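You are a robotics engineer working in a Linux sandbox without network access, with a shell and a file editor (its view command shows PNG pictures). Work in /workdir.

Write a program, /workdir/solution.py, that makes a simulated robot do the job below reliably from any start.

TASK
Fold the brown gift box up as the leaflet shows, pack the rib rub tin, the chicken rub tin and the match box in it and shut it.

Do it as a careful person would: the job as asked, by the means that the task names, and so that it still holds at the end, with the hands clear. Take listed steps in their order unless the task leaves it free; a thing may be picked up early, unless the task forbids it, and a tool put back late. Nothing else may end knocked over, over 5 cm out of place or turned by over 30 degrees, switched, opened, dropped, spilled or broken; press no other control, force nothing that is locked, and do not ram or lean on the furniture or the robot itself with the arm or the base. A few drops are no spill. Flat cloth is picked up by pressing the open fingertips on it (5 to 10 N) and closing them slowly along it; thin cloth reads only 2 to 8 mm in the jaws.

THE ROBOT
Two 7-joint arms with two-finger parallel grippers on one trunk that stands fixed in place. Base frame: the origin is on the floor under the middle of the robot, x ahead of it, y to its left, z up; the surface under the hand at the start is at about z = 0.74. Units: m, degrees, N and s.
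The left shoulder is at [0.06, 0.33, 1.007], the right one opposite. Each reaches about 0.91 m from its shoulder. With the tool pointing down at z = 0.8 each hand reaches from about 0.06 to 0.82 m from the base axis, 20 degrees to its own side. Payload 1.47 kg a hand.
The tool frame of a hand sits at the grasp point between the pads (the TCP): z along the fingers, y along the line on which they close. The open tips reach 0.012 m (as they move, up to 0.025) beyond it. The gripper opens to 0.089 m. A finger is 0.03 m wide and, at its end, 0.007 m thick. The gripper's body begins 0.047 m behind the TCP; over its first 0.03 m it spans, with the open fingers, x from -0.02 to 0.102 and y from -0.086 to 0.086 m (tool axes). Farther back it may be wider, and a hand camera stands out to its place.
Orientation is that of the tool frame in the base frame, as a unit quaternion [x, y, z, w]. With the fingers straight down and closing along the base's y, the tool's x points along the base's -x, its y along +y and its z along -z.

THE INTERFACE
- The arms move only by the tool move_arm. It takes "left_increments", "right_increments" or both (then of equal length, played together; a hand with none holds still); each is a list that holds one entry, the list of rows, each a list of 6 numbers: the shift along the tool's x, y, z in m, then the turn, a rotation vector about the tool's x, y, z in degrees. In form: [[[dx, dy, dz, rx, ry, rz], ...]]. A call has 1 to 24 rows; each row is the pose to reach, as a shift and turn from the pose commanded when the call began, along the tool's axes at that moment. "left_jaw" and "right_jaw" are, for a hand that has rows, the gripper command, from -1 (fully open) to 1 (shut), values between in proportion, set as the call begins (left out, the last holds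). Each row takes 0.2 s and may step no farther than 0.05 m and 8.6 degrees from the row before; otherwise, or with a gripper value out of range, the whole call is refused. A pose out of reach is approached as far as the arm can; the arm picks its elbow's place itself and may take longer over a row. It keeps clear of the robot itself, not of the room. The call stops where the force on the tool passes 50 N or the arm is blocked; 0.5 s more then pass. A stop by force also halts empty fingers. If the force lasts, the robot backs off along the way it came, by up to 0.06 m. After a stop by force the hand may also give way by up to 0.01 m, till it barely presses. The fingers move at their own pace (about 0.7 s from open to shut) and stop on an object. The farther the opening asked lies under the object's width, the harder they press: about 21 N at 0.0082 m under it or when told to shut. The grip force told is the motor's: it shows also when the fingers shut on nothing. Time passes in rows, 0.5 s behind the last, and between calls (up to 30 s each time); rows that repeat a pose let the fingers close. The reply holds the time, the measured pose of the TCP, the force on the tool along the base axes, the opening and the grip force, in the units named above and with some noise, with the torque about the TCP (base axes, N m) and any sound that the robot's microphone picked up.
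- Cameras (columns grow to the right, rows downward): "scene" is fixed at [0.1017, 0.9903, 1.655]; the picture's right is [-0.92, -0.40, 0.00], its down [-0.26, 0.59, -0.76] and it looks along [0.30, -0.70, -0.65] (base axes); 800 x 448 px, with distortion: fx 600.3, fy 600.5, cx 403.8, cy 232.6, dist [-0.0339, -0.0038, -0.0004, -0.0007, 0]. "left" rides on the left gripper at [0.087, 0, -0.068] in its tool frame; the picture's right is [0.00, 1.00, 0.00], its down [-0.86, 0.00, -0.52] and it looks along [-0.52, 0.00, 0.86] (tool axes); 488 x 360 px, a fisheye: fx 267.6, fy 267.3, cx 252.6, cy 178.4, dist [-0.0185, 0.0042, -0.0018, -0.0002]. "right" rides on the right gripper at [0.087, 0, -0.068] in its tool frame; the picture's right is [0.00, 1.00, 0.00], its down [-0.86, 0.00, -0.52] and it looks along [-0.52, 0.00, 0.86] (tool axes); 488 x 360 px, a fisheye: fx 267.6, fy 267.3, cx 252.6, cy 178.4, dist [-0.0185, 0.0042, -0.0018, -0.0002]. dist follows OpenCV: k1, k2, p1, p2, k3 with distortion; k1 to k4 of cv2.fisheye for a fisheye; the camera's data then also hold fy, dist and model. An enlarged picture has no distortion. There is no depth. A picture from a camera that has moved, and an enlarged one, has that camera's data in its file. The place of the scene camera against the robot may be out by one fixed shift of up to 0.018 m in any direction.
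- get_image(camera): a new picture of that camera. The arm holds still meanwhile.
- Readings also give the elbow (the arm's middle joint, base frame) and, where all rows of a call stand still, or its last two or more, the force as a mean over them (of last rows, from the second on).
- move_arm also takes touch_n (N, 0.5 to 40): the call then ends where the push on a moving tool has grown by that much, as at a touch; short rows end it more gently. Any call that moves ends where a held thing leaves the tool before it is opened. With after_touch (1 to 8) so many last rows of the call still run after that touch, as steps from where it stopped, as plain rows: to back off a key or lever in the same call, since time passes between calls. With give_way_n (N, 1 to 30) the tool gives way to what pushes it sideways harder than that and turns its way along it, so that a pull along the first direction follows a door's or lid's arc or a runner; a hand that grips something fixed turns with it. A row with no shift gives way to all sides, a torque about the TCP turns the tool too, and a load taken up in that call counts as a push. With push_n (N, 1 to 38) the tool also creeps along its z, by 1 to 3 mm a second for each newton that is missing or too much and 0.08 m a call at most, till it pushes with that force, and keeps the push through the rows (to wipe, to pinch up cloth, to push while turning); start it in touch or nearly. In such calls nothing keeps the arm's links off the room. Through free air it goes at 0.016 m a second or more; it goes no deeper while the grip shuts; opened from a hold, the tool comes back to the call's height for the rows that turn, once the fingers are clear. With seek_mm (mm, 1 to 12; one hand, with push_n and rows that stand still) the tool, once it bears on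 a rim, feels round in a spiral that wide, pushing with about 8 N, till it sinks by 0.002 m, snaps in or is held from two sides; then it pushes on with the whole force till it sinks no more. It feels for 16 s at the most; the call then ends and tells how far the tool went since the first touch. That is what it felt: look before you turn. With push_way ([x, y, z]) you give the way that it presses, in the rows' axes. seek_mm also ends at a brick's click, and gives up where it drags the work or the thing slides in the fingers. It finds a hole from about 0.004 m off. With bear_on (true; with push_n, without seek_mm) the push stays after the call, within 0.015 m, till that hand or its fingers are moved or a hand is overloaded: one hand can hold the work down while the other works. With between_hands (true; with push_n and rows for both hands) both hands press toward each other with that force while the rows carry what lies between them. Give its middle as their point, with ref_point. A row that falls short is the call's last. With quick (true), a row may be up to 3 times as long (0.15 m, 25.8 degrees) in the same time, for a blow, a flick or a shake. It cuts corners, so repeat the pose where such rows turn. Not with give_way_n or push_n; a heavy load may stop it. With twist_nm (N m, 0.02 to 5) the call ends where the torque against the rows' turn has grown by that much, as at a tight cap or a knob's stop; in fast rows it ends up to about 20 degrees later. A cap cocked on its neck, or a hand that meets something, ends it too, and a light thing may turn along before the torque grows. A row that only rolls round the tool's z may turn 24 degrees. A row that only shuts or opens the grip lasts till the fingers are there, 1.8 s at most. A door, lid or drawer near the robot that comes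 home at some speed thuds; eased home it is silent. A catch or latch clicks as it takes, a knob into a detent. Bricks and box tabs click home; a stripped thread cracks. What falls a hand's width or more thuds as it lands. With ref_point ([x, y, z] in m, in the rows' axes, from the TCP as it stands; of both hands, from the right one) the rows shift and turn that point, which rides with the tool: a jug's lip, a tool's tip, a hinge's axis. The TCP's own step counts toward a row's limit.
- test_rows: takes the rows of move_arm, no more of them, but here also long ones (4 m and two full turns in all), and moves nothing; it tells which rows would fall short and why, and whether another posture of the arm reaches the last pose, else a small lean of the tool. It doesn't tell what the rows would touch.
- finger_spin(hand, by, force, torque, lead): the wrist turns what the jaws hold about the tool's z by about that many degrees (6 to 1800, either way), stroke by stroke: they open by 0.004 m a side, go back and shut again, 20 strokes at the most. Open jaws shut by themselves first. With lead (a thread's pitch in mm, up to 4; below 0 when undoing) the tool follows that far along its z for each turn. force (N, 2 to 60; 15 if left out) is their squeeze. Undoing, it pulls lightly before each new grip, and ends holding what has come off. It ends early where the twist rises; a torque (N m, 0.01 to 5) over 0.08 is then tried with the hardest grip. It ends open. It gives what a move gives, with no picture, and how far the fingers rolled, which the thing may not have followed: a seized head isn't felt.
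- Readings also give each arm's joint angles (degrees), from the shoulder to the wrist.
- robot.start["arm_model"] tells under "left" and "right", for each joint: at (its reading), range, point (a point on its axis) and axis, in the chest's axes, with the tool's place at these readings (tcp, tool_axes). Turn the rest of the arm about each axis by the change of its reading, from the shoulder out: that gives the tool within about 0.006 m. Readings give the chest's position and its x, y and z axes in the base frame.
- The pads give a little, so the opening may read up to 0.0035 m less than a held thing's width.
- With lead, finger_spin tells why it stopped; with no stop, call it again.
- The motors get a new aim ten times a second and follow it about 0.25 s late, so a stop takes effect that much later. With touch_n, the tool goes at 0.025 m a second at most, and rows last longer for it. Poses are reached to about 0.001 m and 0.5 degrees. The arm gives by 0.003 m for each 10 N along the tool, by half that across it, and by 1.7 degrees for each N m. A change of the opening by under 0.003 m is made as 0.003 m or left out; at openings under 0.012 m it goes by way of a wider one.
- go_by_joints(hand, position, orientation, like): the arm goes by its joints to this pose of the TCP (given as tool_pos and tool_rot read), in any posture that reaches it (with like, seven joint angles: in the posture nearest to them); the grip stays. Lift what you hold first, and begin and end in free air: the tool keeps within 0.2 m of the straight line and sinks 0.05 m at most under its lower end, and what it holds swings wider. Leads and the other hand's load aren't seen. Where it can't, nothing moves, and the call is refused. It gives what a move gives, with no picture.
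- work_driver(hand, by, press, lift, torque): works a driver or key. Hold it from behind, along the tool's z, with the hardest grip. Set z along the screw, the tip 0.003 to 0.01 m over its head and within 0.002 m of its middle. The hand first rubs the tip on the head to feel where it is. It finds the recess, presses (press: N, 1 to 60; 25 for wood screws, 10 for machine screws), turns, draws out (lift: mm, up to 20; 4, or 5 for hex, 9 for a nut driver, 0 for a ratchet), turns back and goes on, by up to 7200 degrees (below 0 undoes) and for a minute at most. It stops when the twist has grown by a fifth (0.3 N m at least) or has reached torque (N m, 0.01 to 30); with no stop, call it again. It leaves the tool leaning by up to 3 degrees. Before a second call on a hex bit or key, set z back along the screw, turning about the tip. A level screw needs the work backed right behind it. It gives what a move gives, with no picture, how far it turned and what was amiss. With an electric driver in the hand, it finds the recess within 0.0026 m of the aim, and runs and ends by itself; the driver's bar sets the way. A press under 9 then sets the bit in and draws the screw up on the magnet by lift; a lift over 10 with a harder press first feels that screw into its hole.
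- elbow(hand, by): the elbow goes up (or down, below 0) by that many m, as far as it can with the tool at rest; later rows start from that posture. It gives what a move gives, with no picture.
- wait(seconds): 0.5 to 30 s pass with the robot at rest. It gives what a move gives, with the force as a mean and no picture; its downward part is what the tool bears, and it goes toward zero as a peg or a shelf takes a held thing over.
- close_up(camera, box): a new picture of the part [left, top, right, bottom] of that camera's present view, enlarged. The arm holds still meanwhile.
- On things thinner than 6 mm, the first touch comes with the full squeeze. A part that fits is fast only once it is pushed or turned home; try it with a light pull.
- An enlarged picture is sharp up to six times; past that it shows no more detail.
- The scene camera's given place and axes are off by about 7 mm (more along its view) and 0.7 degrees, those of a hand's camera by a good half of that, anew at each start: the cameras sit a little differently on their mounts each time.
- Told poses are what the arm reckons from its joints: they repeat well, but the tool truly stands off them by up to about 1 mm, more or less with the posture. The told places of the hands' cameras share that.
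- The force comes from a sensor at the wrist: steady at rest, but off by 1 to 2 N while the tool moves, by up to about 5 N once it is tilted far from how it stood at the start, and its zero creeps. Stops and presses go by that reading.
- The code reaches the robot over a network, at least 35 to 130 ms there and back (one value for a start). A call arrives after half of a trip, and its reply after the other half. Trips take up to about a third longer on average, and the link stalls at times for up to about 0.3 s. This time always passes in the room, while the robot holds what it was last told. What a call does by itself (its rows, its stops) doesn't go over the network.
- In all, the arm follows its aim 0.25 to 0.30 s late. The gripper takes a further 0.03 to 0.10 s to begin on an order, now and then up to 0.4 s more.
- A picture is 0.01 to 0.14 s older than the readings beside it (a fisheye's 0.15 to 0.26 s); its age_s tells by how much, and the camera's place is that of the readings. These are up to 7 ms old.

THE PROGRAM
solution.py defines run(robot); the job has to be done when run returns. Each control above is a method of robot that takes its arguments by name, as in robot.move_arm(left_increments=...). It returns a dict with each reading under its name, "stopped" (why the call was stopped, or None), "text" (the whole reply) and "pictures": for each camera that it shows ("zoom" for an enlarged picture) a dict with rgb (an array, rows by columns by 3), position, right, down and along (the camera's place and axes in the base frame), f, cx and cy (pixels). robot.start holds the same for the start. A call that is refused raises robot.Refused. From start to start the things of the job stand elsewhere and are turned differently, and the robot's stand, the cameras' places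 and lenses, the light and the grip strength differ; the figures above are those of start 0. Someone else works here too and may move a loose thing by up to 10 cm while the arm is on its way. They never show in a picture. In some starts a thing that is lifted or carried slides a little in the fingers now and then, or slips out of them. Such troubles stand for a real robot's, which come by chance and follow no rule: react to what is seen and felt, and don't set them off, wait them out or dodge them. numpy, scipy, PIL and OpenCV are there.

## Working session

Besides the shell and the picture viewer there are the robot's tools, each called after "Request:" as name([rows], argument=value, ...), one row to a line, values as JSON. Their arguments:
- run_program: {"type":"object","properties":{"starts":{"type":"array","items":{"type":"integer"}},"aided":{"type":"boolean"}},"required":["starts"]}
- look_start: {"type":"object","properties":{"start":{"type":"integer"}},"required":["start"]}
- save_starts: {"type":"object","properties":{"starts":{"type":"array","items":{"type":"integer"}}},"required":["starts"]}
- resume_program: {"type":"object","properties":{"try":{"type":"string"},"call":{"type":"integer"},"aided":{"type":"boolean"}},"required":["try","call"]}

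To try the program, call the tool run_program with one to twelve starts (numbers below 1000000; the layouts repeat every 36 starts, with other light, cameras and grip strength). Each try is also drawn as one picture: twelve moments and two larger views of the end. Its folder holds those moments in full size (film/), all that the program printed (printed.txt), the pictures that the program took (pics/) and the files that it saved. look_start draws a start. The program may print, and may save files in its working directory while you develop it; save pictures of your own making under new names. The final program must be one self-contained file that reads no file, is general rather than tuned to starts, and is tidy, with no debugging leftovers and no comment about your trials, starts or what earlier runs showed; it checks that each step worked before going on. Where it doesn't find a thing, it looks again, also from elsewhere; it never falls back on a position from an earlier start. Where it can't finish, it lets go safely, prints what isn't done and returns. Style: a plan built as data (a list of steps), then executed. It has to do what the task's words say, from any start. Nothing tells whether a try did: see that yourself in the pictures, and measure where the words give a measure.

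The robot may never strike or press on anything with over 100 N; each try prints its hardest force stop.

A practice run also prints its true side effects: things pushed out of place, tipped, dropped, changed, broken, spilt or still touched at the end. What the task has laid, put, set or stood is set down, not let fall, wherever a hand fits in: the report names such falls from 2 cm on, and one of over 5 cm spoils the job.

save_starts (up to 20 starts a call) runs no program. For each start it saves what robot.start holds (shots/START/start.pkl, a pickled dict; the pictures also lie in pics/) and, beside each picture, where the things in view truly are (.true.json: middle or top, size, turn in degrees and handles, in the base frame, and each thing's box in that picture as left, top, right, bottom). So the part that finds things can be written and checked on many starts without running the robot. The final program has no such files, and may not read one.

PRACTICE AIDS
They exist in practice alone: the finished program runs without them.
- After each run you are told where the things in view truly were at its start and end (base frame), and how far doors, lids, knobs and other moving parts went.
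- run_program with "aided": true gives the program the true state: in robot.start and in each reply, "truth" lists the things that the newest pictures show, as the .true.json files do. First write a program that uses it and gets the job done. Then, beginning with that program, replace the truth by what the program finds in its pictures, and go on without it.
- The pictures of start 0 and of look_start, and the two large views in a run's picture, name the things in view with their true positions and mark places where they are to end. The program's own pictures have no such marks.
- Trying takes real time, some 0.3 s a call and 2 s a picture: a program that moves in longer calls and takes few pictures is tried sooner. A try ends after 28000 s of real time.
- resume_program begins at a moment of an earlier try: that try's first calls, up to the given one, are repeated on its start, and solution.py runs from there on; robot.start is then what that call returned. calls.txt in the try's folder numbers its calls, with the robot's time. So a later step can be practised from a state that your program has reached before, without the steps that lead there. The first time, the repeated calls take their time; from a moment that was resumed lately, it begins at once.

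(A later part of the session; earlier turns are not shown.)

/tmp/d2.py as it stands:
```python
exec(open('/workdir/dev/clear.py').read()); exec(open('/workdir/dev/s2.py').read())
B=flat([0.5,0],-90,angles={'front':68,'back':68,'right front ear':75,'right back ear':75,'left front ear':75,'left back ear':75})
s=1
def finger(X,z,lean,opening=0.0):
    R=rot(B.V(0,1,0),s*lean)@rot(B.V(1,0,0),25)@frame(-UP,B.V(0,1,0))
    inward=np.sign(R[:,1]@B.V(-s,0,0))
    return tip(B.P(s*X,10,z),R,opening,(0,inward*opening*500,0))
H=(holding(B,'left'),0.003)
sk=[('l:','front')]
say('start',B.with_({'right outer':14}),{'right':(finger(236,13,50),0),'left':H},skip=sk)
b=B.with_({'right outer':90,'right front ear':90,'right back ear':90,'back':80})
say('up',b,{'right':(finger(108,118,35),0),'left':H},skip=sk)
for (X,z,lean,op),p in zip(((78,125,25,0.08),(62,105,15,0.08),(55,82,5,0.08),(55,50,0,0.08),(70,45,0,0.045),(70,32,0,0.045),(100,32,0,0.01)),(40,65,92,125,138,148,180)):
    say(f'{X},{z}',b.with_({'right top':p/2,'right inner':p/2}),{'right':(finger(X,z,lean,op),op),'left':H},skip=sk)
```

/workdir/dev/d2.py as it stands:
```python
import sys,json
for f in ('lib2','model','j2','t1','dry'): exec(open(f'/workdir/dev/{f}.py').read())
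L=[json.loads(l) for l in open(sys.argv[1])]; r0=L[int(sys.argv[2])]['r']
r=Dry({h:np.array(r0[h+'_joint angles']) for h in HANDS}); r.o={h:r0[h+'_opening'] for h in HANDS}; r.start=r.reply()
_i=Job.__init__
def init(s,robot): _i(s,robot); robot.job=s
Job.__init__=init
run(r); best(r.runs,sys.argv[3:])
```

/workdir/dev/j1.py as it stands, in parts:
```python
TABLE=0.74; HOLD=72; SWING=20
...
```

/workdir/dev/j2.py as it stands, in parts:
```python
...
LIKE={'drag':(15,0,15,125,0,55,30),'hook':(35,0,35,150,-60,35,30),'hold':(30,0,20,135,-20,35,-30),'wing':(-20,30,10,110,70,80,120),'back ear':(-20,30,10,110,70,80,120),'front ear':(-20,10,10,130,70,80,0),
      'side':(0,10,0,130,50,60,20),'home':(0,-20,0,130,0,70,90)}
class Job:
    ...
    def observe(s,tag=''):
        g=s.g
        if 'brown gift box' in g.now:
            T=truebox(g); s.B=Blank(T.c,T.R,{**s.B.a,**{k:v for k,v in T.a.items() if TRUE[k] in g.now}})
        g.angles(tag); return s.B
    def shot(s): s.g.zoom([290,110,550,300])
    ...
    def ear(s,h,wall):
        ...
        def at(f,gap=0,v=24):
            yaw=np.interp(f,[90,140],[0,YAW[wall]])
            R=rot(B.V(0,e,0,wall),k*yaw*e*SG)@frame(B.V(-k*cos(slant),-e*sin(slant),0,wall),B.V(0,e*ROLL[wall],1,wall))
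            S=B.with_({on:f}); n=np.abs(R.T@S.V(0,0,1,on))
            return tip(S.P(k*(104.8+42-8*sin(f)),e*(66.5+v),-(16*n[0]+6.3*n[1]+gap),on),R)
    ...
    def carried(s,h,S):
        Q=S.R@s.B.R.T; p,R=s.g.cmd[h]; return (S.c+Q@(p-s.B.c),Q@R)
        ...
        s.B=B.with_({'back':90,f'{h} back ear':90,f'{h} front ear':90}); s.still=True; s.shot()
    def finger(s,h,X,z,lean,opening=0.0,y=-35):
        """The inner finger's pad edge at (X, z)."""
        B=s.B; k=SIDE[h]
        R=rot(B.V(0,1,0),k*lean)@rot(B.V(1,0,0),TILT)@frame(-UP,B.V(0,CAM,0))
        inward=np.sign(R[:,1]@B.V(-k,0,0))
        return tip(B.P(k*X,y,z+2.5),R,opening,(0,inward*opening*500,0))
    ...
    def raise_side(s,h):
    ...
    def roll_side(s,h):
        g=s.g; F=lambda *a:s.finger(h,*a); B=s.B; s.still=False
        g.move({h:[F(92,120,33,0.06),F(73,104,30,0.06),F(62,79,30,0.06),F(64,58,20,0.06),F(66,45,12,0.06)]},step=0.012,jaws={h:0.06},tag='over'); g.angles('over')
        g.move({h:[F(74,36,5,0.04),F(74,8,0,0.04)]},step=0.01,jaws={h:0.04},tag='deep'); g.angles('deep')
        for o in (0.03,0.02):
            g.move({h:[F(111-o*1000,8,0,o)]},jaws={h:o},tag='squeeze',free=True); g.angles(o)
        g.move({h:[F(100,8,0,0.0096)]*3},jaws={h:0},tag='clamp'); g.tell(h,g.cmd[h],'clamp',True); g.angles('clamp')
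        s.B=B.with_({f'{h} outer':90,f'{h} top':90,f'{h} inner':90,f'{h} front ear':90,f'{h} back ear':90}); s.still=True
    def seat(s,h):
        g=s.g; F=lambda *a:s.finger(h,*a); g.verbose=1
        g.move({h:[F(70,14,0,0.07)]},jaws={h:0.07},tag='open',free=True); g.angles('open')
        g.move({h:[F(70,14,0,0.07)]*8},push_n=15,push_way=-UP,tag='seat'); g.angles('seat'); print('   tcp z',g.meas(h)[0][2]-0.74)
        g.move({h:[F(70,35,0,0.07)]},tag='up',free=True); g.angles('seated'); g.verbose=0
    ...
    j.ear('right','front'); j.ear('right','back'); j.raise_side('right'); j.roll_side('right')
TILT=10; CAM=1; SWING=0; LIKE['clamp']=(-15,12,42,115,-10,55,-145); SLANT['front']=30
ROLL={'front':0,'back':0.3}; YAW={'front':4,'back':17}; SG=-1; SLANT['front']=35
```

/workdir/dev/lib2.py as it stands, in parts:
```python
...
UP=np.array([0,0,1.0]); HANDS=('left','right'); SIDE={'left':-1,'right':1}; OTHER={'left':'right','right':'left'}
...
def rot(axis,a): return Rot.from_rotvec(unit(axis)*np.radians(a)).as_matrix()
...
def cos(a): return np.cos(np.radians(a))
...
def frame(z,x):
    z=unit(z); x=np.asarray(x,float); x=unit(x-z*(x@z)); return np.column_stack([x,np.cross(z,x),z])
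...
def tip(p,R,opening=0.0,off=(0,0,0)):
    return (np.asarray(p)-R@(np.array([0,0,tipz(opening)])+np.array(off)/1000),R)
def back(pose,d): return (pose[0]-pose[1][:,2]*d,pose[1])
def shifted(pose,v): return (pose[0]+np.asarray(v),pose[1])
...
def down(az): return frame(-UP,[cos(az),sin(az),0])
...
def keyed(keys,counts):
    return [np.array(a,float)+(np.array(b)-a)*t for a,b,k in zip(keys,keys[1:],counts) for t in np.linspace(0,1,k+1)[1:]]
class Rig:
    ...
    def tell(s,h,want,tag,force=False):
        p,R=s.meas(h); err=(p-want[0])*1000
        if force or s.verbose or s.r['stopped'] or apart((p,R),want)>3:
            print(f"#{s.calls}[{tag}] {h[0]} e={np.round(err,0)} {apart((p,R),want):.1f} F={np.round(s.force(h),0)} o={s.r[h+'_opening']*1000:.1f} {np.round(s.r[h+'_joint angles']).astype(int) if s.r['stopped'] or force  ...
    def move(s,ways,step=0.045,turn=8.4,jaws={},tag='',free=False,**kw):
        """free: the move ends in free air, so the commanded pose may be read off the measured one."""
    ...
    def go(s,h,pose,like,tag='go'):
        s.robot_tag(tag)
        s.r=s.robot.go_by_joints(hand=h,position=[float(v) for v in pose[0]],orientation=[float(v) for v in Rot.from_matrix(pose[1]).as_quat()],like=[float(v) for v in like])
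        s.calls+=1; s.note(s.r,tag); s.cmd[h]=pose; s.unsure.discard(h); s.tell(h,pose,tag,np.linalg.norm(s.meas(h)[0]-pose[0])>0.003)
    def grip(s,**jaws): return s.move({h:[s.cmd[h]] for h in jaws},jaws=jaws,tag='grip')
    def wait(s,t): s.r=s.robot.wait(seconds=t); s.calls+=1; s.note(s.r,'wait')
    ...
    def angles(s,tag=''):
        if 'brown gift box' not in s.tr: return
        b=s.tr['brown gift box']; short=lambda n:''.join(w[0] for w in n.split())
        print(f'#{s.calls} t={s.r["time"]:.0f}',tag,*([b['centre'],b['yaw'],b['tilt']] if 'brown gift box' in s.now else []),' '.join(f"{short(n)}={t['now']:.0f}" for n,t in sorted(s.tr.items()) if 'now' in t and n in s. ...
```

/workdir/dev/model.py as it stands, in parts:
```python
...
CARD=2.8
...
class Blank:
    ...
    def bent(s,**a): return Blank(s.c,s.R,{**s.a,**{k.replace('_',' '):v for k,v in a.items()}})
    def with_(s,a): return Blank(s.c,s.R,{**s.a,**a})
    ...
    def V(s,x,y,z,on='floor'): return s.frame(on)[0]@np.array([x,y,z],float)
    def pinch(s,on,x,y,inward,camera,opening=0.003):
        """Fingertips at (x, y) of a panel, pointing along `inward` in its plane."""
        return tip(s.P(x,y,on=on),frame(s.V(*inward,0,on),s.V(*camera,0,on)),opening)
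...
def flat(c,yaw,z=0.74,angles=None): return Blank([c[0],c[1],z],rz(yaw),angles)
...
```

```bash
cd /workdir; sed -n 103,106p runs/028_start12/calls.txt; cat > dev/j3.py <<'E'
ITEMS={'match box':('left',0.046,-30,-67),'rib rub tin':('right',0.054,26,63),'chicken rub tin':('right',0.054,-4,-4)}
LIKE.update(pick=(0,0,0,120,0,60,-60),put=(-15,12,42,115,-10,55,-145),flap=(10,-10,10,90,0,90,-150),lid=(-25,45,22,96,72,83,46),tuck=(10,0,10,100,0,70,120),stop=(-20,30,10,100,70,80,-60))
def pack(s,name):
    g=s.g; h,width,x0,x1=ITEMS[name]; B=s.B; k=SIDE[h]; t=g.tr[name]; c=np.r_[t['centre'][:2],TABLE]
    az=k*90+((t['yaw']-k*90+90)%180-90); R=down(az); over=width+0.024; hz=0.006
    grasp=lambda z:tip(c+R[:,0]*0.008+UP*z,R,width)
    g.go(h,grasp(0.1),LIKE['pick'],'pick')
    g.move({h:[grasp(0.04),grasp(hz)]},jaws={h:over},step=0.03,tag='onto item',free=True); g.grip(**{h:0}); g.tell(h,g.cmd[h],'gripped',True)
    g.move({h:[grasp(0.115)]},tag='lift')
    R=frame(-UP,B.V(0,-1,0)); at=lambda x,z,o=width:tip(B.P(x,-4,z),R,o)
    g.go(h,at(x0,115),LIKE['put'],'put')
    g.move({h:[at(x0,30)]},tag='in'); g.move({h:[at(x0,4)]},step=0.006,touch_n=4,tag='set'); 
    g.move({h:[g.cmd[h]]},jaws={h:width+0.005},tag='release',free=True); g.move({h:[at(x0,30)]},tag='up',free=True)
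    if x1!=x0:
        side=np.sign(x1); off=side*(width*500+12.3)
        g.move({h:[at(x0-off-side*5,30,0)]*2},jaws={h:0},tag='beside'); g.move({h:[at(x0-off-side*5,6,0),at(x1-off,6,0),at(x1-off-side*4,20,0)]},step=0.01,tag='slide')
    g.move({h:[at(-k*0,120),at(k*150,140)]},tag='out'); t=g.tr[name]; print(name,np.round(B.R.T@(t['centre']-B.c)*1000),t['yaw'],name in g.now)
def hold_flap(s,h):
    g=s.g; B=s.B; P=B.pinch('flap',-SIDE[h]*10,272,(0,-1),(0,0)) if 0 else tip(B.P(-SIDE[h]*10,270,on='flap'),frame(B.V(0,-1,0,'flap'),B.V(SIDE[h],0,0)),0.003)
    g.go(h,back(P,0.09),LIKE['tuck'],'flap'); g.move({h:[P]},jaws={h:0.06},step=0.03,tag='onto flap',free=True); g.grip(**{h:0}); g.angles('flap held')
def wing_pose(s,h,w,gap=0,opening=0.085,y=208):
    B=s.B; k=SIDE[h]; on=f'{h} wing'; S=B.with_({on:w}); R=frame(B.V(-k,0,0,'lid'),B.V(0,-1,0,'lid'))
    front=np.sign(R[:,1]@B.V(0,0,1,'lid'))
    return tip(S.P(k*(97+42),y,-(1.4+3.2*abs(cos(w))+gap)+1.4,on),R,opening,(0,front*(opening*500+3.2),0))
def fold_wing(s,h):
    g=s.g; B=s.B; k=SIDE[h]; W=lambda *a:wing_pose(s,h,*a); start=W(0,14)
    g.go(h,shifted(back(start,0.06),UP*0.03),LIKE['lid'],'lid'); g.move({h:[back(start,0.04),start]},jaws={h:0.085},tag='behind wing',free=True); s.still=False
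    g.move({h:[W(w) for w in np.linspace(0,125,10)]},tag='wing'); g.angles('wing pushed')
    P=tip(B.P(k*62,208,CARD,'lid'),g.cmd[h][1],0.006)
    g.move({h:[P]*4},jaws={h:0},tag='flatten'); g.tell(h,P,'flat',True); g.angles('wing flat'); s.B=B.with_({f'{h} wing':178}); s.still=True
def free_wing(s,h):
    g=s.g; W=lambda *a:wing_pose(s,h,*a); s.still=False
    g.move({h:[g.cmd[h]]*3+[W(w,3) for w in (120,105,90,75)]+[back(W(75,3),0.05)]},jaws={h:0.085},tag='off wing',free=True); s.B=s.B.with_({f'{h} wing':90}); s.still=True; g.angles('wing free')
def flap_pose(s,h,lid,f,d,gap=0,opening=0.085):
    B=s.B; S=B.bent(lid=lid,flap=f); R=frame(-UP,B.V(SIDE[h],0,0)); front=np.sign(R[:,1]@B.V(0,-1,0)); n=abs(R[:,1]@S.V(0,0,1,'flap'))
    return tip(S.P(TUCKX,269+d,-(3.2*n+gap),'flap'),R,opening,(0,front*(opening*500+3.2),0))
TUCKX=20
def crease_flap(s,h):
    g=s.g; lid=s.B.a.get('lid',0); F=lambda *a:flap_pose(s,h,lid,*a)
    g.go(h,shifted(F(-15,45,12),UP*0.06),LIKE['tuck'],'tuck'); g.move({h:[F(0,48,16)]},jaws={h:0.085},tag='behind flap',free=True); s.still=False
    g.move({h:[F(f,np.interp(f,[0,60,120],[48,42,38])) for f in np.linspace(0,120,11)]},tag='flap'); g.angles('flap pushed')
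    g.move({h:[F(f,38,2) for f in (105,90,75,60,45)]},tag='flap back'); s.B=s.B.bent(flap=62); s.still=True; g.angles('flap rests')
def tuck(s,h):
    g=s.g; o=OTHER[h]; k=SIDE[o]; B=s.B; F=lambda *a:flap_pose(s,h,*a)
    R=frame(B.V(-k*0.7,-0.45,-0.55),B.V(0,1,0)); stop=tip(B.P(TUCKX,66.5+1.4+15,62),R)
    g.go(o,shifted(stop,B.V(k*0.12,0.03,0.05)),LIKE['stop'],'stop'); g.move({o:[shifted(stop,B.V(0,0.015,0)),stop]},jaws={o:0},tag='backstop',free=True); s.still=False; g.verbose=1
    for keys,n in (([(3,62,36),(25,85,36)],[5]),([(25,85,36),(45,108,35)],[5]),([(45,108,35),(60,116,34)],[4]),([(60,116,34),(70,108,34)],[3])):
        g.move({h:[F(*a) for a in keyed(keys,n)]},tag='tuck'); g.angles('tuck'); s.B=B.bent(lid=keys[1][0],flap=keys[1][1]); s.still=True
        if g.dry: g.move({h:[g.cmd[h]]},tag='check')
        s.still=False
    s.shot(); R=g.cmd[h][1]; front=np.sign(R[:,1]@B.V(0,-1,0)); at=lambda y,z:tip(B.P(TUCKX,y,z),R,0.085,(0,front*42.5,0))
    g.move({h:[at(-66,86),at(-73,82),at(-73,79)]},step=0.005,tag='lid down'); g.angles('lid down')
    g.move({h:[at(-73,120)],o:[shifted(stop,B.V(0,0.02,0)),shifted(stop,B.V(k*0.14,0.03,0.06))]},tag='up'); g.angles('free'); s.shot()
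    P=lambda z:tip(B.P(0,-45,z),R)
    g.move({h:[P(120),P(120),P(95)]},jaws={h:0},tag='over lid'); g.move({h:[P(70)]},step=0.005,touch_n=8,tag='press'); g.angles('pressed')
    g.move({h:[P(160)]},tag='up',free=True); g.wait(2); g.angles('end'); s.shot()
def shut(j):
    hold_flap(j,'left'); fold_wing(j,'right'); j.g.grip(left=0.04); j.g.move({'left':[back(j.g.cmd['left'],0.09),shifted(back(j.g.cmd['left'],0.09),[0,0.2,0])]},free=True,tag='off flap')
    fold_wing(j,'left'); free_wing(j,'left'); crease_flap(j,'left'); free_wing(j,'right'); j.observe(); tuck(j,'left')
E
cat > dev/t1.py <<'E'
def run(robot):
    j=Job(robot); g=j.g; j.B=flat([0.53,-0.001],-88,angles={'front':89,'back':88,'lid':3,'left front ear':74,'left back ear':70,'right front ear':90,'right back ear':90,'right outer':90,'right top':90,'right inner':90})
    if g.dry: g.tr={'match box':dict(centre=np.array([0.485,0.401,0.748]),yaw=79),'rib rub tin':dict(centre=np.array([0.479,-0.463,0.748]),yaw=100),'chicken rub tin':dict(centre=np.array([0.592,-0.363,0.748]),yaw=80)}
    j.ear('left','front'); j.ear('left','back'); j.raise_side('left'); j.roll_side('left'); j.seat('left')
    g.move({h:[g.cmd[h]]*2+[shifted(g.cmd[h],UP*0.1),shifted(g.cmd[h],[0,-SIDE[h]*0.12,0.12])] for h in HANDS},jaws=dict(left=0.07,right=0.07),tag='clear',free=True); j.observe('tray'); j.shot()
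    for n in ITEMS: pack(j,n)
    j.observe('packed'); j.shot(); shut(j)
E
sed -i "s/'j2','t1'/'j2','j3','t1'/" dev/d2.py; cd /tmp; python3 /workdir/dev/d2.py /workdir/runs/028_start12/log.jsonl 6 | grep -v '^#' | sed -n '/clear/,$p' | sed 's/.:tip.~table=[0-9]//g' | cut -c1-200
```

```text
103 194.1 s move_arm
104 196.0 s move_arm
105 196.1 s close_up
106 199.1 s go_by_joints
   49 clear        l[37, -8, -22, 137, -9, 41, 24] r[9, -6, 5, 135, -2, 41, 13] r:cam~right wing=-1 r:cam~lid=0 l:cam~left wing=5 l:cam~lid=6
   52 pick         l[-5, 1, -4, 135, 0, 45, -110] 
   53 onto item    l[-5, 14, -4, 138, 2, 29, -111] 
   55 lift         l[-4, -1, -4, 134, 0, 47, -109] 
   57 put          l[-1, 26, 38, 104, -19, 57, -132] l:block~flap=-4 l:body~flap=2 l:body~left wing=5
   58 in           l[2, 34, 34, 107, -26, 47, -128] 
   59 set          l[4, 37, 32, 107, -28, 44, -127]  
   60 release      l[4, 37, 32, 107, -28, 44, -127]   l:link~left inner=6 l:link~left top=6
   61 up           l[2, 34, 34, 107, -26, 47, -128] 
   62 beside       l[8, 38, 33, 100, -26, 50, -125] 
   65 slide        l[3, 35, 33, 107, -26, 46, -127]  
   67 out          l[-16, 11, 40, 117, -9, 55, -150] 
match box [-403.  -31.    8.] 79 False
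   70 pick         r[-10, 2, -7, 133, 0, 45, -117] 
   71 onto item    r[-10, 15, -6, 136, 3, 29, -119] 
   73 lift         r[-9, 1, -7, 132, 0, 47, -117] 
   75 put          r[-1, 27, 39, 103, -20, 57, -136] r:block~flap=-5 r:body~flap=-0
   76 in           r[2, 35, 34, 106, -26, 47, -132] 
   78 set          r[4, 38, 32, 106, -28, 44, -131]  
   78 release      r[4, 38, 32, 106, -28, 44, -131]   r:link~right top=6 r:link~right inner=6
   79 up           r[2, 35, 34, 106, -26, 47, -132] 
   80 beside       r[8, 39, 34, 100, -27, 50, -128] 
   83 slide        r[3, 36, 34, 106, -27, 46, -131]  
   85 out          r[-17, 13, 40, 115, -10, 55, -154] 
rib rub tin [460. -67.   8.] 100 False
   87 pick         r[-4, 19, 2, 111, -1, 50, -82] 
   88 onto item    r[-4, 29, 2, 113, -1, 38, -82] 
   90 lift         r[-4, 18, 2, 110, -1, 53, -82] 
   92 put          r[4, 30, 38, 99, -21, 59, -133] r:body~flap=-25 r:body~lid=-16 r:block~flap=-10 r:body~right wing=-10 r:link~right wing=-9
   93 in           r[6, 37, 34, 102, -27, 49, -129] 
   95 set          r[8, 40, 32, 102, -28, 46, -128]  
   95 release      r[8, 40, 32, 102, -28, 46, -128]  
   96 up           r[6, 37, 34, 102, -27, 49, -129] 
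   98 out          r[-16, 13, 39, 115, -10, 55, -154] 
chicken rub tin [364.  49.   8.] 80 False
  104 flap         l[27, 36, 10, 51, -6, 92, 127] l:link~flap=-9 l:body~flap=2
  106 onto flap    l[26, 33, 10, 71, -6, 75, 128] l:body~flap=5
  111 lid          r[-26, 56, 20, 78, 67, 91, 49] r:link~right wing=-5 l:link~flap=-1 l:body~flap=5 r:cam~flap=5
  112 behind wing  r[-21, 58, 22, 80, 69, 85, 45] l:link~flap=-1 l:body~flap=5
  115 wing         r[-20, 49, 25, 98, 75, 78, 37] 
  116 flatten      r[-20, 48, 25, 101, 75, 78, 36] 
  119 off flap     l[10, 14, 6, 84, -2, 81, 108] r:link~right wing=3 r:link~lid=3
  121 lid          l[-28, 51, 20, 88, 70, 88, 45] r:link~right wing=3 r:link~lid=3
  122 behind wing  l[-23, 53, 22, 89, 73, 82, 41] r:link~right wing=3 r:link~lid=3
  125 wing         l[-22, 46, 26, 104, 79, 75, 34] 
  126 flatten      l[-22, 45, 26, 106, 80, 75, 33] 
  129 off wing     l[-28, 45, 22, 103, 72, 84, 35] 
  131 tuck         l[30, 61, 1, 10, -1, 109, 122] !J4:13 l:link~flap=-6 r:link~right wing=3 r:link~lid=3
  132 behind flap  l[30, 78, 1, -12, -2, 115, 122] !J4:-9 r:link~right wing=3 r:link~lid=3
  135 flap         l[33, 97, 1, -40, -1, 123, 124] !J4:-37 
  136 flap back    l[33, 88, 1, -31, -2, 123, 124] !J4:-37 
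  139 off wing     r[-27, 49, 21, 96, 69, 86, 39] 
  141 stop         r[-3, 80, 11, 19, 37, 112, -8] 
  143 backstop     r[10, 101, 11, -10, 42, 111, 3] !J4:-7 
  144 tuck         l[36, 103, 1, -52, -1, 129, 127] !J4:-49 
  145 check        l[36, 103, 1, -52, -1, 129, 127] !J4:-49 
  147 tuck         l[38, 112, 1, -60, -1, 128, 128] !J4:-57 
  147 check        l[38, 112, 1, -60, -1, 128, 128] !J4:-57 
  149 tuck         l[38, 118, 1, -64, -1, 126, 129] !J4:-61 
  150 check        l[38, 118, 1, -64, -1, 126, 129] !J4:-61 l:body~lid=6 l:body~flap=6
  151 tuck         l[39, 121, 1, -66, -1, 125, 130] !J4:-63 l:fore~table=5
  152 check        l[39, 121, 1, -66, -1, 125, 130] !J4:-63 l:link~lid=2 l:fore~table=5 l:body~lid=5 l:body~flap=5
  153 lid down     l[40, 125, 1, -70, -1, 126, 131] !J4:-67 l:fore~table=-8
  155 up           l[40, 119, 1, -68, -1, 130, 131] !J4:-65 r[-7, 76, 19, 25, 29, 111, -9] !J4:7 
  156 over lid     l[40, 124, 1, -75, -1, 131, 130] !J4:-72 l:fore~table=-4
  158 press        l[40, 127, 1, -76, -1, 128, 130] !J4:-73 l:fore~table=-18
  159 up           l[40, 113, 1, -71, -1, 138, 130] !J4:-71 
```

```bash
cd /workdir; python3 - <<'E'
s=open('/workdir/dev/j3.py').read()
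s=s.replace("grasp=lambda z:tip(c+R[:,0]*0.008+UP*z,R,width)","lean=rot([0,1,0],-3); grasp=lambda z:tip(c+R[:,0]*0.012+UP*z,R@lean,width)")
s=s.replace("R=frame(-UP,B.V(0,-1,0)); at=lambda x,z,o=width:tip(B.P(x,-4,z),R,o)\n    g.go(h,at(x0,115),LIKE['put'],'put')\n    g.move({h:[at(x0,30)]},tag='in')","R=frame(-UP,B.V(0,-1,0))@lean; at=lambda x,z,o=width:tip(B.P(x,-8,z),R,o)\n    g.move({h:[at(k*230,115),at(x0,110),at(x0,30)]},tag='in')")
s=s.replace("g.go(h,back(P,0.09),LIKE['tuck'],'flap'); g.move({h:[P]}","g.go(h,shifted(back(P,0.09),B.V(SIDE[h]*0.15,-0.05,0)),LIKE['tuck'],'flap'); g.move({h:[back(P,0.085),P]}")
s=s.replace("g.go(h,shifted(back(start,0.06),UP*0.03)","g.go(h,shifted(back(start,0.11),UP*0.03+B.V(0,-0.05,0))")
s=s.replace("TUCKX=20","TUCKX=-15")
old=s[s.index("def crease_flap"):s.index("def tuck")]
new='''def crease_flap(s,h):
    g=s.g; B=s.B; k=SIDE[h]; R=rot(B.V(0,1,0),k*20)@frame(-UP,B.V(k,0,0))
    def F(f,d,gap=0):
        S=B.bent(flap=f); n=np.abs(R.T@S.V(0,0,1,'flap')); return tip(S.P(k*40,269+d,-(16*n[0]+6.3*n[1]+gap),'flap'),R)
    g.go(h,shifted(F(0,48,16),B.V(k*0.15,0,0.04)),LIKE['tuck'],'tuck'); g.move({h:[shifted(F(0,48,16),UP*0.04),F(0,48,16)]},jaws={h:0},tag='behind flap',free=True); s.still=False
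    g.move({h:[F(f,np.interp(f,[0,60,120],[48,42,38])) for f in np.linspace(0,120,11)]},tag='flap'); g.angles('flap pushed')
    g.move({h:[F(f,38,2) for f in (105,90,75,60,45)]+[shifted(F(45,38,2),B.V(0,-0.02,0.03))]},tag='flap back'); s.B=s.B.bent(flap=62); s.still=True; g.angles('flap rests')
'''
s=s.replace(old,new).replace("s.still=False; g.verbose=1\n    for keys","g.move({h:[F(3,62,36,25)]},jaws={h:0.085},tag='over flap'); s.still=False; g.verbose=1\n    for keys")
open('/workdir/dev/j3.py','w').write(s)
s=open('/workdir/dev/j2.py').read()
s=s.replace("TILT=10;","TILT=3;").replace("opening=0.0,y=-35)","opening=0.0,y=-42)")
open('/workdir/dev/j2.py','w').write(s)
s=open('/workdir/dev/t1.py').read()
s=s.replace("    j.ear('left','front')","    S=flat([0.495,0],-90,angles=j.B.a); g.move({'right':[j.carried('right',S)]},step=0.015,tag='shift'); j.B=S; j.observe('shifted')\n    j.ear('left','front')")
open('/workdir/dev/t1.py','w').write(s)
E
cd /tmp; python3 /workdir/dev/d2.py /workdir/runs/028_start12/log.jsonl 6 | grep -v '^#' | sed 's/.:tip.~table=[0-9]//g; s/r:link~right [a-z]*=-[0-9]//g; s/r:cam~right wing=.[0-9]*//; s/r:cam~lid=.[0-9]*//' | cut -c1-180
```

```text
    1 shift        r[20, 11, 10, 138, -17, 23, 44] r:link~front=-1 r:link~right outer=2 r:link~right front ear=5 r:link~right top=5
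    4 front ear    l[-21, -13, 7, 146, 57, 76, -44]   r:link~right top=1 r:link~right inner=1 r:link~right outer=2
    6 to ear       l[-14, 12, 14, 147, 75, 55, -65]   r:link~right top=1 r:link~right inner=1 r:link~right outer=2
    9 ear          l[-6, 24, 19, 134, 78, 48, -61] 
   10 check        l[-6, 24, 19, 134, 78, 48, -61] l:cam~left wing=-2   r:link~right top=1 r:link~right inner=1
   13 ear back     l[-19, -1, 8, 136, 58, 73, -44] 
   18 back ear     l[-17, 27, 5, 104, 61, 82, 156]   r:link~right top=1 r:link~right inner=1 r:link~right outer=2
   19 to ear       l[-11, 42, 8, 104, 67, 68, 145]   r:link~right top=1 r:link~right inner=1 r:link~right outer=2
   23 ear          l[-6, 32, 17, 126, 100, 49, 130] 
   23 check        l[-6, 32, 17, 126, 100, 49, 130] l:body~left wing=-2 l:cam~left front ear=-1 l:cam~front=-1  
   26 ear back     l[-19, 20, 6, 117, 61, 80, 150] 
   31 side         l[-12, 2, -10, 134, 50, 73, -49]   r:link~right top=1 r:link~right inner=1 r:link~right outer=2
   32 roll         l[-12, 21, -8, 134, 60, 63, -66] r[7, 9, 20, 144, 9, 14, 19]     r:link~right inner=1
   34 under        l[-8, 20, -4, 137, 67, 58, -65]   r:link~right inner=1 r:link~right top=1 r:link~right outer=2
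   37 raise        l[8, -3, 8, 141, 54, 42, -25] r[20, 11, 9, 138, -17, 23, 44] 
   39 over         l[21, 10, 7, 139, 19, 24, 12] 
   41 deep         l[31, 16, 1, 134, -4, 28, 35] 
   42 squeeze      l[31, 16, 1, 134, -4, 28, 34] 
   42 squeeze      l[30, 15, 1, 135, -4, 28, 34] 
   44 clamp        l[30, 15, 0, 135, -4, 27, 33] 
   44 open         l[30, 15, 0, 135, -4, 27, 33]  l:cam~left wing=0  r:link~right top=1 r:link~right inner=1
   47 seat         l[30, 15, 0, 135, -4, 27, 33]  l:cam~left wing=0  r:link~right top=1 r:link~right inner=1
   tcp z 0.035041126977410464
   47 up           l[30, 12, 1, 135, -3, 31, 33]  l:cam~left wing=-0  r:link~right top=1 r:link~right inner=1
   50 clear        l[23, -11, -7, 138, -3, 50, 17] r[13, -13, 2, 142, -3, 42, 17] l:cam~left wing=-1   l:cam~lid=0
   53 pick         l[-3, 0, -3, 136, -4, 43, -105] 
   54 onto item    l[-3, 13, -4, 139, -5, 27, -104] 
   56 lift         l[-3, -2, -3, 135, -4, 46, -105] 
   60 in           l[23, 23, 13, 119, -11, 37, -136] !J7:9 
   62 set          l[24, 27, 12, 119, -13, 33, -135]  
   63 release      l[24, 27, 12, 119, -13, 33, -135]   l:link~left top=6 l:link~left inner=6
   63 up           l[23, 23, 13, 119, -11, 37, -136] 
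   64 beside       l[27, 27, 13, 113, -12, 39, -132] 
   67 slide        l[23, 25, 13, 119, -12, 36, -135]  
   69 out          l[13, 1, 11, 127, -2, 49, -155] 
match box [-401.  -10.    8.] 79 False
   72 pick         r[-8, 1, -7, 135, -4, 43, -112] 
   74 onto item    r[-8, 14, -7, 138, -2, 27, -113] 
   76 lift         r[-8, -1, -7, 134, -4, 46, -112] 
   80 in           r[23, 24, 13, 118, -12, 37, -135] !J7:9 
   81 set          r[24, 27, 12, 118, -13, 33, -134]  
   82 release      r[24, 27, 12, 118, -13, 33, -134]   r:link~right inner=6 r:link~right top=6
   83 up           r[23, 24, 13, 118, -12, 37, -135] 
   84 beside       r[27, 28, 14, 111, -13, 40, -131] 
   86 slide        r[24, 25, 13, 117, -13, 36, -134]  
   88 out          r[12, 1, 11, 127, -2, 49, -155] 
rib rub tin [463. -16.   8.] 100 False
   91 pick         r[-2, 19, 1, 110, -4, 51, -78] 
   92 onto item    r[-2, 29, 1, 113, -5, 39, -77] 
   94 lift         r[-2, 18, 1, 109, -4, 53, -78] 
   99 in           r[19, 28, 21, 113, -18, 39, -129] !J7:9 
  100 set          r[20, 31, 20, 114, -20, 36, -127]  
  101 release      r[20, 31, 20, 114, -20, 36, -127]  
  102 up           r[19, 28, 21, 113, -18, 39, -129] 
  104 out          r[3, 1, 20, 127, -2, 49, -155] 
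chicken rub tin [363.  97.   8.] 80 False
  110 flap         l[12, 1, 12, 101, -1, 77, 113] 
  112 onto flap    l[22, 27, 16, 82, -8, 72, 129] l:body~flap=5
  118 lid          r[-35, 42, 18, 101, 66, 94, 38]  l:link~flap=-1 l:body~flap=5
  119 behind wing  r[-25, 50, 22, 95, 72, 83, 39] l:link~flap=-1 l:body~flap=5
  122 wing         r[-23, 43, 26, 109, 78, 77, 32] 
  123 flatten      r[-23, 42, 26, 112, 79, 77, 31] 
  126 off flap     l[6, 7, 10, 94, -2, 79, 107] r:link~right wing=3 r:link~lid=3
  128 lid          l[-35, 42, 18, 101, 66, 94, 38] r:link~right wing=3 r:link~lid=3
  129 behind wing  l[-25, 50, 22, 95, 72, 83, 39] r:link~right wing=3 r:link~lid=3
  132 wing         l[-23, 43, 26, 109, 78, 77, 32] 
  133 flatten      l[-23, 42, 26, 112, 79, 77, 31] 
  136 off wing     l[-29, 43, 21, 108, 71, 85, 33] 
  138 tuck         l[-1, 9, 7, 94, 19, 76, 92] r:link~right wing=3 r:link~lid=3
  139 behind flap  l[11, 17, 13, 91, 16, 65, 107] r:link~right wing=3 r:link~lid=3
  142 flap         l[11, 9, 15, 112, 20, 52, 104] 
  144 flap back    l[11, 5, 14, 104, 19, 64, 108] 
  146 off wing     r[-29, 43, 21, 108, 71, 85, 33] 
  148 stop         r[1, 54, 2, 64, 45, 96, -20] 
  149 backstop     r[11, 56, 5, 71, 49, 82, -19] 
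  151 over flap    l[22, 29, 13, 73, -6, 79, 124] 
  152 tuck         l[22, 19, 14, 98, -5, 64, 128] 
  153 check        l[22, 19, 14, 98, -5, 64, 128] 
  155 tuck         l[22, 18, 15, 107, -5, 56, 129] 
  155 check        l[22, 18, 15, 107, -5, 56, 129] 
  157 tuck         l[23, 19, 14, 110, -6, 51, 130] 
  158 check        l[23, 19, 14, 110, -6, 51, 130] l:link~lid=8 l:link~flap=8
  159 tuck         l[23, 20, 14, 113, -7, 47, 131] 
  160 check        l[23, 20, 14, 113, -7, 47, 131] l:link~lid=7 l:link~flap=7
  161 lid down     l[24, 19, 15, 117, -7, 45, 133] 
  163 up           l[23, 15, 15, 115, -5, 51, 131] r[0, 53, 2, 64, 44, 98, -20] 
  164 over lid     l[25, 16, 16, 116, -6, 49, 134] 
  166 press        l[25, 18, 16, 118, -7, 45, 135] 
  167 up           l[24, 11, 17, 112, -4, 58, 133] 
```

```bash
cd /workdir; cat dev/lib2.py; echo ------; cat dev/model.py
```

```text
import json
import numpy as np, cv2
from scipy.spatial.transform import Rotation as Rot
np.set_printoptions(precision=3, suppress=True, linewidth=200)
UP=np.array([0,0,1.0]); HANDS=('left','right'); SIDE={'left':-1,'right':1}; OTHER={'left':'right','right':'left'}
def unit(v):
    v=np.asarray(v,float); return v/np.linalg.norm(v)
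def rz(a): return Rot.from_euler('z',a,degrees=True).as_matrix()
def rot(axis,a): return Rot.from_rotvec(unit(axis)*np.radians(a)).as_matrix()
def sin(a): return np.sin(np.radians(a))
def cos(a): return np.cos(np.radians(a))
def wrap(a): return (a+180)%360-180
def frame(z,x):
    z=unit(z); x=np.asarray(x,float); x=unit(x-z*(x@z)); return np.column_stack([x,np.cross(z,x),z])
def tipz(opening):
    s=np.clip((opening/2-0.009)/0.055,-1,1)
    return 0.055*np.sqrt(1-s*s)-0.0299
def jaw(opening): return float(np.clip(1-2*opening/0.0889,-1,1))
def tip(p,R,opening=0.0,off=(0,0,0)):
    return (np.asarray(p)-R@(np.array([0,0,tipz(opening)])+np.array(off)/1000),R)
def back(pose,d): return (pose[0]-pose[1][:,2]*d,pose[1])
def shifted(pose,v): return (pose[0]+np.asarray(v),pose[1])
def raised(pose,z): return (np.r_[pose[0][:2],max(z,pose[0][2])],pose[1])
def turned(pose,point,axis,a):
    Q=rot(axis,a); return (point+Q@(pose[0]-point),Q@pose[1])
def down(az): return frame(-UP,[cos(az),sin(az),0])
def between(a,b,t):
    return (a[0]+(b[0]-a[0])*t,a[1]@Rot.from_rotvec(Rot.from_matrix(a[1].T@b[1]).as_rotvec()*t).as_matrix())
def apart(a,b): return np.degrees(Rot.from_matrix(a[1].T@b[1]).magnitude())
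def steps(a,b,d): return np.linspace(a,b,int(np.ceil(abs(b-a)/d))+1)[1:]
def keyed(keys,counts):
    return [np.array(a,float)+(np.array(b)-a)*t for a,b,k in zip(keys,keys[1:],counts) for t in np.linspace(0,1,k+1)[1:]]
class Rig:
    def __init__(s,robot):
        s.robot=robot; s.dry=type(robot).__name__=='Dry'; s.r=robot.start; s.cmd={h:s.meas(h) for h in HANDS}; s.verbose=0; s.tr={}; s.calls=0; s.unsure=set(HANDS)
        s.log=open('log.jsonl','w'); s.note(s.r,'start')
    def note(s,r,tag='',rows=None):
        for t in r.get('truth',[]) or []: s.tr[t['name'].replace('brown gift box ','')]=t
        s.now=[t['name'].replace('brown gift box ','') for t in r.get('truth',[]) or []]
        d={k:(np.asarray(v).tolist() if not isinstance(v,(str,type(None))) else v) for k,v in r.items() if k.startswith(('left_','right_','time','stopped','text'))}
        s.log.write(json.dumps(dict(tag=tag,r=d,truth=r.get('truth'),rows=rows))+'\n'); s.log.flush()
    def meas(s,h): return np.array(s.r[h+'_tool_pos']),Rot.from_quat(s.r[h+'_tool_rot']).as_matrix()
    def force(s,h): return np.array(s.r.get(h+'_mean force',s.r[h+'_contact_force']))
    def rows(s,h,poses):
        p0,R0=s.cmd[h]
        return [[[float(v) for v in np.r_[R0.T@(p-p0),Rot.from_matrix(R0.T@R).as_rotvec(degrees=True)]] for p,R in poses]]
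    def dense(s,ways,step,turn):
        n=max(len(w) for w in ways.values()); out={h:[] for h in ways}; last={h:s.cmd[h] for h in ways}
        for i in range(n):
            nxt={h:w[min(i,len(w)-1)] for h,w in ways.items()}
            k=int(np.ceil(max([1]+[max(np.linalg.norm(nxt[h][0]-last[h][0])/step,apart(last[h],nxt[h])/turn)-1e-6 for h in ways])))
            for h in ways: out[h]+=[between(last[h],nxt[h],j/k) for j in range(1,k+1)]
            last=nxt
        return out
    def tell(s,h,want,tag,force=False):
        p,R=s.meas(h); err=(p-want[0])*1000
        if force or s.verbose or s.r['stopped'] or apart((p,R),want)>3:
            print(f"#{s.calls}[{tag}] {h[0]} e={np.round(err,0)} {apart((p,R),want):.1f} F={np.round(s.force(h),0)} o={s.r[h+'_opening']*1000:.1f} {np.round(s.r[h+'_joint angles']).astype(int) if s.r['stopped'] or force else ''}{(s.r['stopped'] or '')[8:85]}")
    def move(s,ways,step=0.045,turn=8.4,jaws={},tag='',free=False,**kw):
        """free: the move ends in free air, so the commanded pose may be read off the measured one."""
        d=s.dense(ways,step,turn); way=kw.pop('push_way',None); first=True; s.robot_tag(tag)
        while d and len(next(iter(d.values()))):
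            a=dict(kw); part={h:d[h][:24] for h in d}
            for h in d:
                a[h+'_increments']=s.rows(h,part[h])
                if h in jaws and first: a[h+'_jaw']=jaw(jaws[h])
                if way is not None: a['push_way']=[float(v) for v in s.cmd[h][1].T@unit(way)]
            s.r=s.robot.move_arm(**a); s.calls+=1; first=False
            s.note(s.r,tag,{h:[[p.tolist(),Rot.from_matrix(R).as_quat().tolist()] for p,R in part[h]] for h in d})
            for h in d:
                s.cmd[h]=want=part[h][-1]; p,R=s.meas(h)
                if s.r['stopped']: s.cmd[h]=(p,R); s.unsure.add(h)
                elif 'push_n' in kw:
                    w=unit(way); s.cmd[h]=shifted(want,w*((p-want[0])@w-s.force(h)@w*4.5e-4)); s.unsure.add(h)
                elif free and h in s.unsure and len(d[h])<=24:
                    s.cmd[h]=(p,R); s.unsure.discard(h)
                s.tell(h,want,tag,np.linalg.norm(p-want[0])>0.006 and 'push_n' not in kw)
            extra=[l for l in s.r['text'].split('\n') if l and not l.startswith(('left_','right_','time','chest','left joints','right joints','stops so','stopped in'))]
            if extra: print('   >>',s.calls,tag,str(extra)[:200])
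            if s.r['stopped'] and not (free and 'left the tool' in s.r['stopped']): break
            if s.r['stopped']:
                k=int(s.r['stopped'].split()[3]); d=s.dense({h:d[h][min(k,len(d[h]))-1:] for h in d},step*1.01,turn*1.01)
            else: d={h:d[h][24:] for h in d}
        return s.r
    def robot_tag(s,tag):
        if s.dry: s.robot.tag=tag
    def go(s,h,pose,like,tag='go'):
        s.robot_tag(tag)
        s.r=s.robot.go_by_joints(hand=h,position=[float(v) for v in pose[0]],orientation=[float(v) for v in Rot.from_matrix(pose[1]).as_quat()],like=[float(v) for v in like])
        s.calls+=1; s.note(s.r,tag); s.cmd[h]=pose; s.unsure.discard(h); s.tell(h,pose,tag,np.linalg.norm(s.meas(h)[0]-pose[0])>0.003)
    def grip(s,**jaws): return s.move({h:[s.cmd[h]] for h in jaws},jaws=jaws,tag='grip')
    def wait(s,t): s.r=s.robot.wait(seconds=t); s.calls+=1; s.note(s.r,'wait')
    def pic(s,cam='scene'):
        r=s.robot.get_image(camera=cam); s.calls+=1; s.note(r,'pic'); return r['pictures'][cam]
    def zoom(s,box,cam='scene'):
        if s.dry: return
        r=s.robot.close_up(camera=cam,box=[int(v) for v in box]); s.calls+=1; s.note(r,'pic'); return r['pictures']['zoom']
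    def angles(s,tag=''):
        if 'brown gift box' not in s.tr: return
        b=s.tr['brown gift box']; short=lambda n:''.join(w[0] for w in n.split())
        print(f'#{s.calls} t={s.r["time"]:.0f}',tag,*([b['centre'],b['yaw'],b['tilt']] if 'brown gift box' in s.now else []),' '.join(f"{short(n)}={t['now']:.0f}" for n,t in sorted(s.tr.items()) if 'now' in t and n in s.now and abs(t['now'])>1.5))
------
# Blank in its own frame (mm): x to the right, y towards the lid, z up. Creases lie at half the card's thickness.
CARD=2.8
def mirrored(half): return half+[(-x,y) for x,y in reversed(half)]
def panels():
    P={'floor':(None,None,None,mirrored([(108.2,-66.5),(108.2,66.5)]))}
    P['front']=('floor',(0,-66.5),(-1,0),mirrored([(0,-129.5),(7,-132.5),(10,-139.5),(104.8,-139.5),(104.8,-66.5)]))
    P['back']=('floor',(0,66.5),(1,0),mirrored([(104.8,66.5),(104.8,139.7)]))
    P['lid']=('back',(0,139.7),(1,0),mirrored([(97,139.7),(97,269)]))
    P['flap']=('lid',(0,269),(1,0),mirrored([(92,269),(92,315),(89.3,325.5),(82,332.8),(72,335.5)]))
    for side,s in SIDE.items():
        put=lambda pts,e=1:[(s*x,e*y) for x,y in pts]
        for wall,e in (('front',-1),('back',1)):
            P[f'{side} {wall} ear']=(wall,(s*104.8,0),(0,-s),put([(104.8,68.5),(165.5,68.5),(165.5,122),(142,134),(104.8,137)],e))
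        P[f'{side} outer']=('floor',(s*108.2,0),(0,-s),put([(108.2,-66.5),(181.3,-66.5),(181.3,66.5),(108.2,66.5)]))
        P[f'{side} top']=(f'{side} outer',(s*181.3,0),(0,-s),put([(181.3,-63),(188.1,-63),(188.1,63),(181.3,63)]))
        P[f'{side} inner']=(f'{side} top',(s*188.1,0),(0,-s),put([(188.1,-63),(260,-61),(260,-48),(263,-46),(263,-24),(260,-22),(260,22),(263,24),(263,46),(260,48),(260,61),(188.1,63)]))
        P[f'{side} wing']=('lid',(s*97,0),(0,-s),put([(97,141),(112,143),(128,150),(143,163),(154,179),(159,195),(159,237),(97,262)]))
    return P
PANELS=panels()
class Blank:
    """Pose of the floor (R, c) and the angle of every crease."""
    def __init__(s,c,R,angles=None): s.c=np.array(c,float); s.R=R; s.a=dict(angles or {})
    def bent(s,**a): return Blank(s.c,s.R,{**s.a,**{k.replace('_',' '):v for k,v in a.items()}})
    def with_(s,a): return Blank(s.c,s.R,{**s.a,**a})
    def moved(s,v): return Blank(s.c+v,s.R,s.a)
    def swung(s,point,axis,a):
        Q=rot(s.R@np.array(axis,float),a); p=s.P(*point); return Blank(p+Q@(s.c-p),Q@s.R,s.a)
    def frame(s,name):
        if name=='floor': return s.R,s.c
        parent,at,axis,_=PANELS[name]; R,c=s.frame(parent)
        Q=rot([*axis,0],s.a.get(name,0)); p=np.array([*at,CARD/2])/1000
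        return R@Q,c+R@(p-Q@p)
    def P(s,x,y,z=CARD/2,on='floor'):
        R,c=s.frame(on); return c+R@np.array([x,y,z])/1000
    def V(s,x,y,z,on='floor'): return s.frame(on)[0]@np.array([x,y,z],float)
    def pinch(s,on,x,y,inward,camera,opening=0.003):
        """Fingertips at (x, y) of a panel, pointing along `inward` in its plane."""
        return tip(s.P(x,y,on=on),frame(s.V(*inward,0,on),s.V(*camera,0,on)),opening)
    @property
    def yaw(s): return np.degrees(np.arctan2(s.R[1,0],s.R[0,0]))
def flat(c,yaw,z=0.74,angles=None): return Blank([c[0],c[1],z],rz(yaw),angles)
TRUE={'front':'front wall','back':'back wall','lid':'lid','flap':'tuck flap'}
for _s in HANDS:
    TRUE.update({f'{_s} front ear':f'{_s} front ear',f'{_s} back ear':f'{_s} back ear',f'{_s} outer':f'{_s} outer wall',f'{_s} top':f'{_s} wall top',f'{_s} inner':f'{_s} inner wall',f'{_s} wing':f'{_s} lid wing'})
def truebox(g):
    b=g.tr['brown gift box']; yaw=b['yaw']
    for a,c in (('left inner wall','right inner wall'),('left outer wall','right outer wall')):
        if a in g.now and c in g.now:
            d=np.array(g.tr[c]['pivot'])-g.tr[a]['pivot']; yaw=np.degrees(np.arctan2(d[1],d[0])); break
    return flat(b['centre'],yaw,angles={k:g.tr[v]['now'] for k,v in TRUE.items() if v in g.tr})
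```

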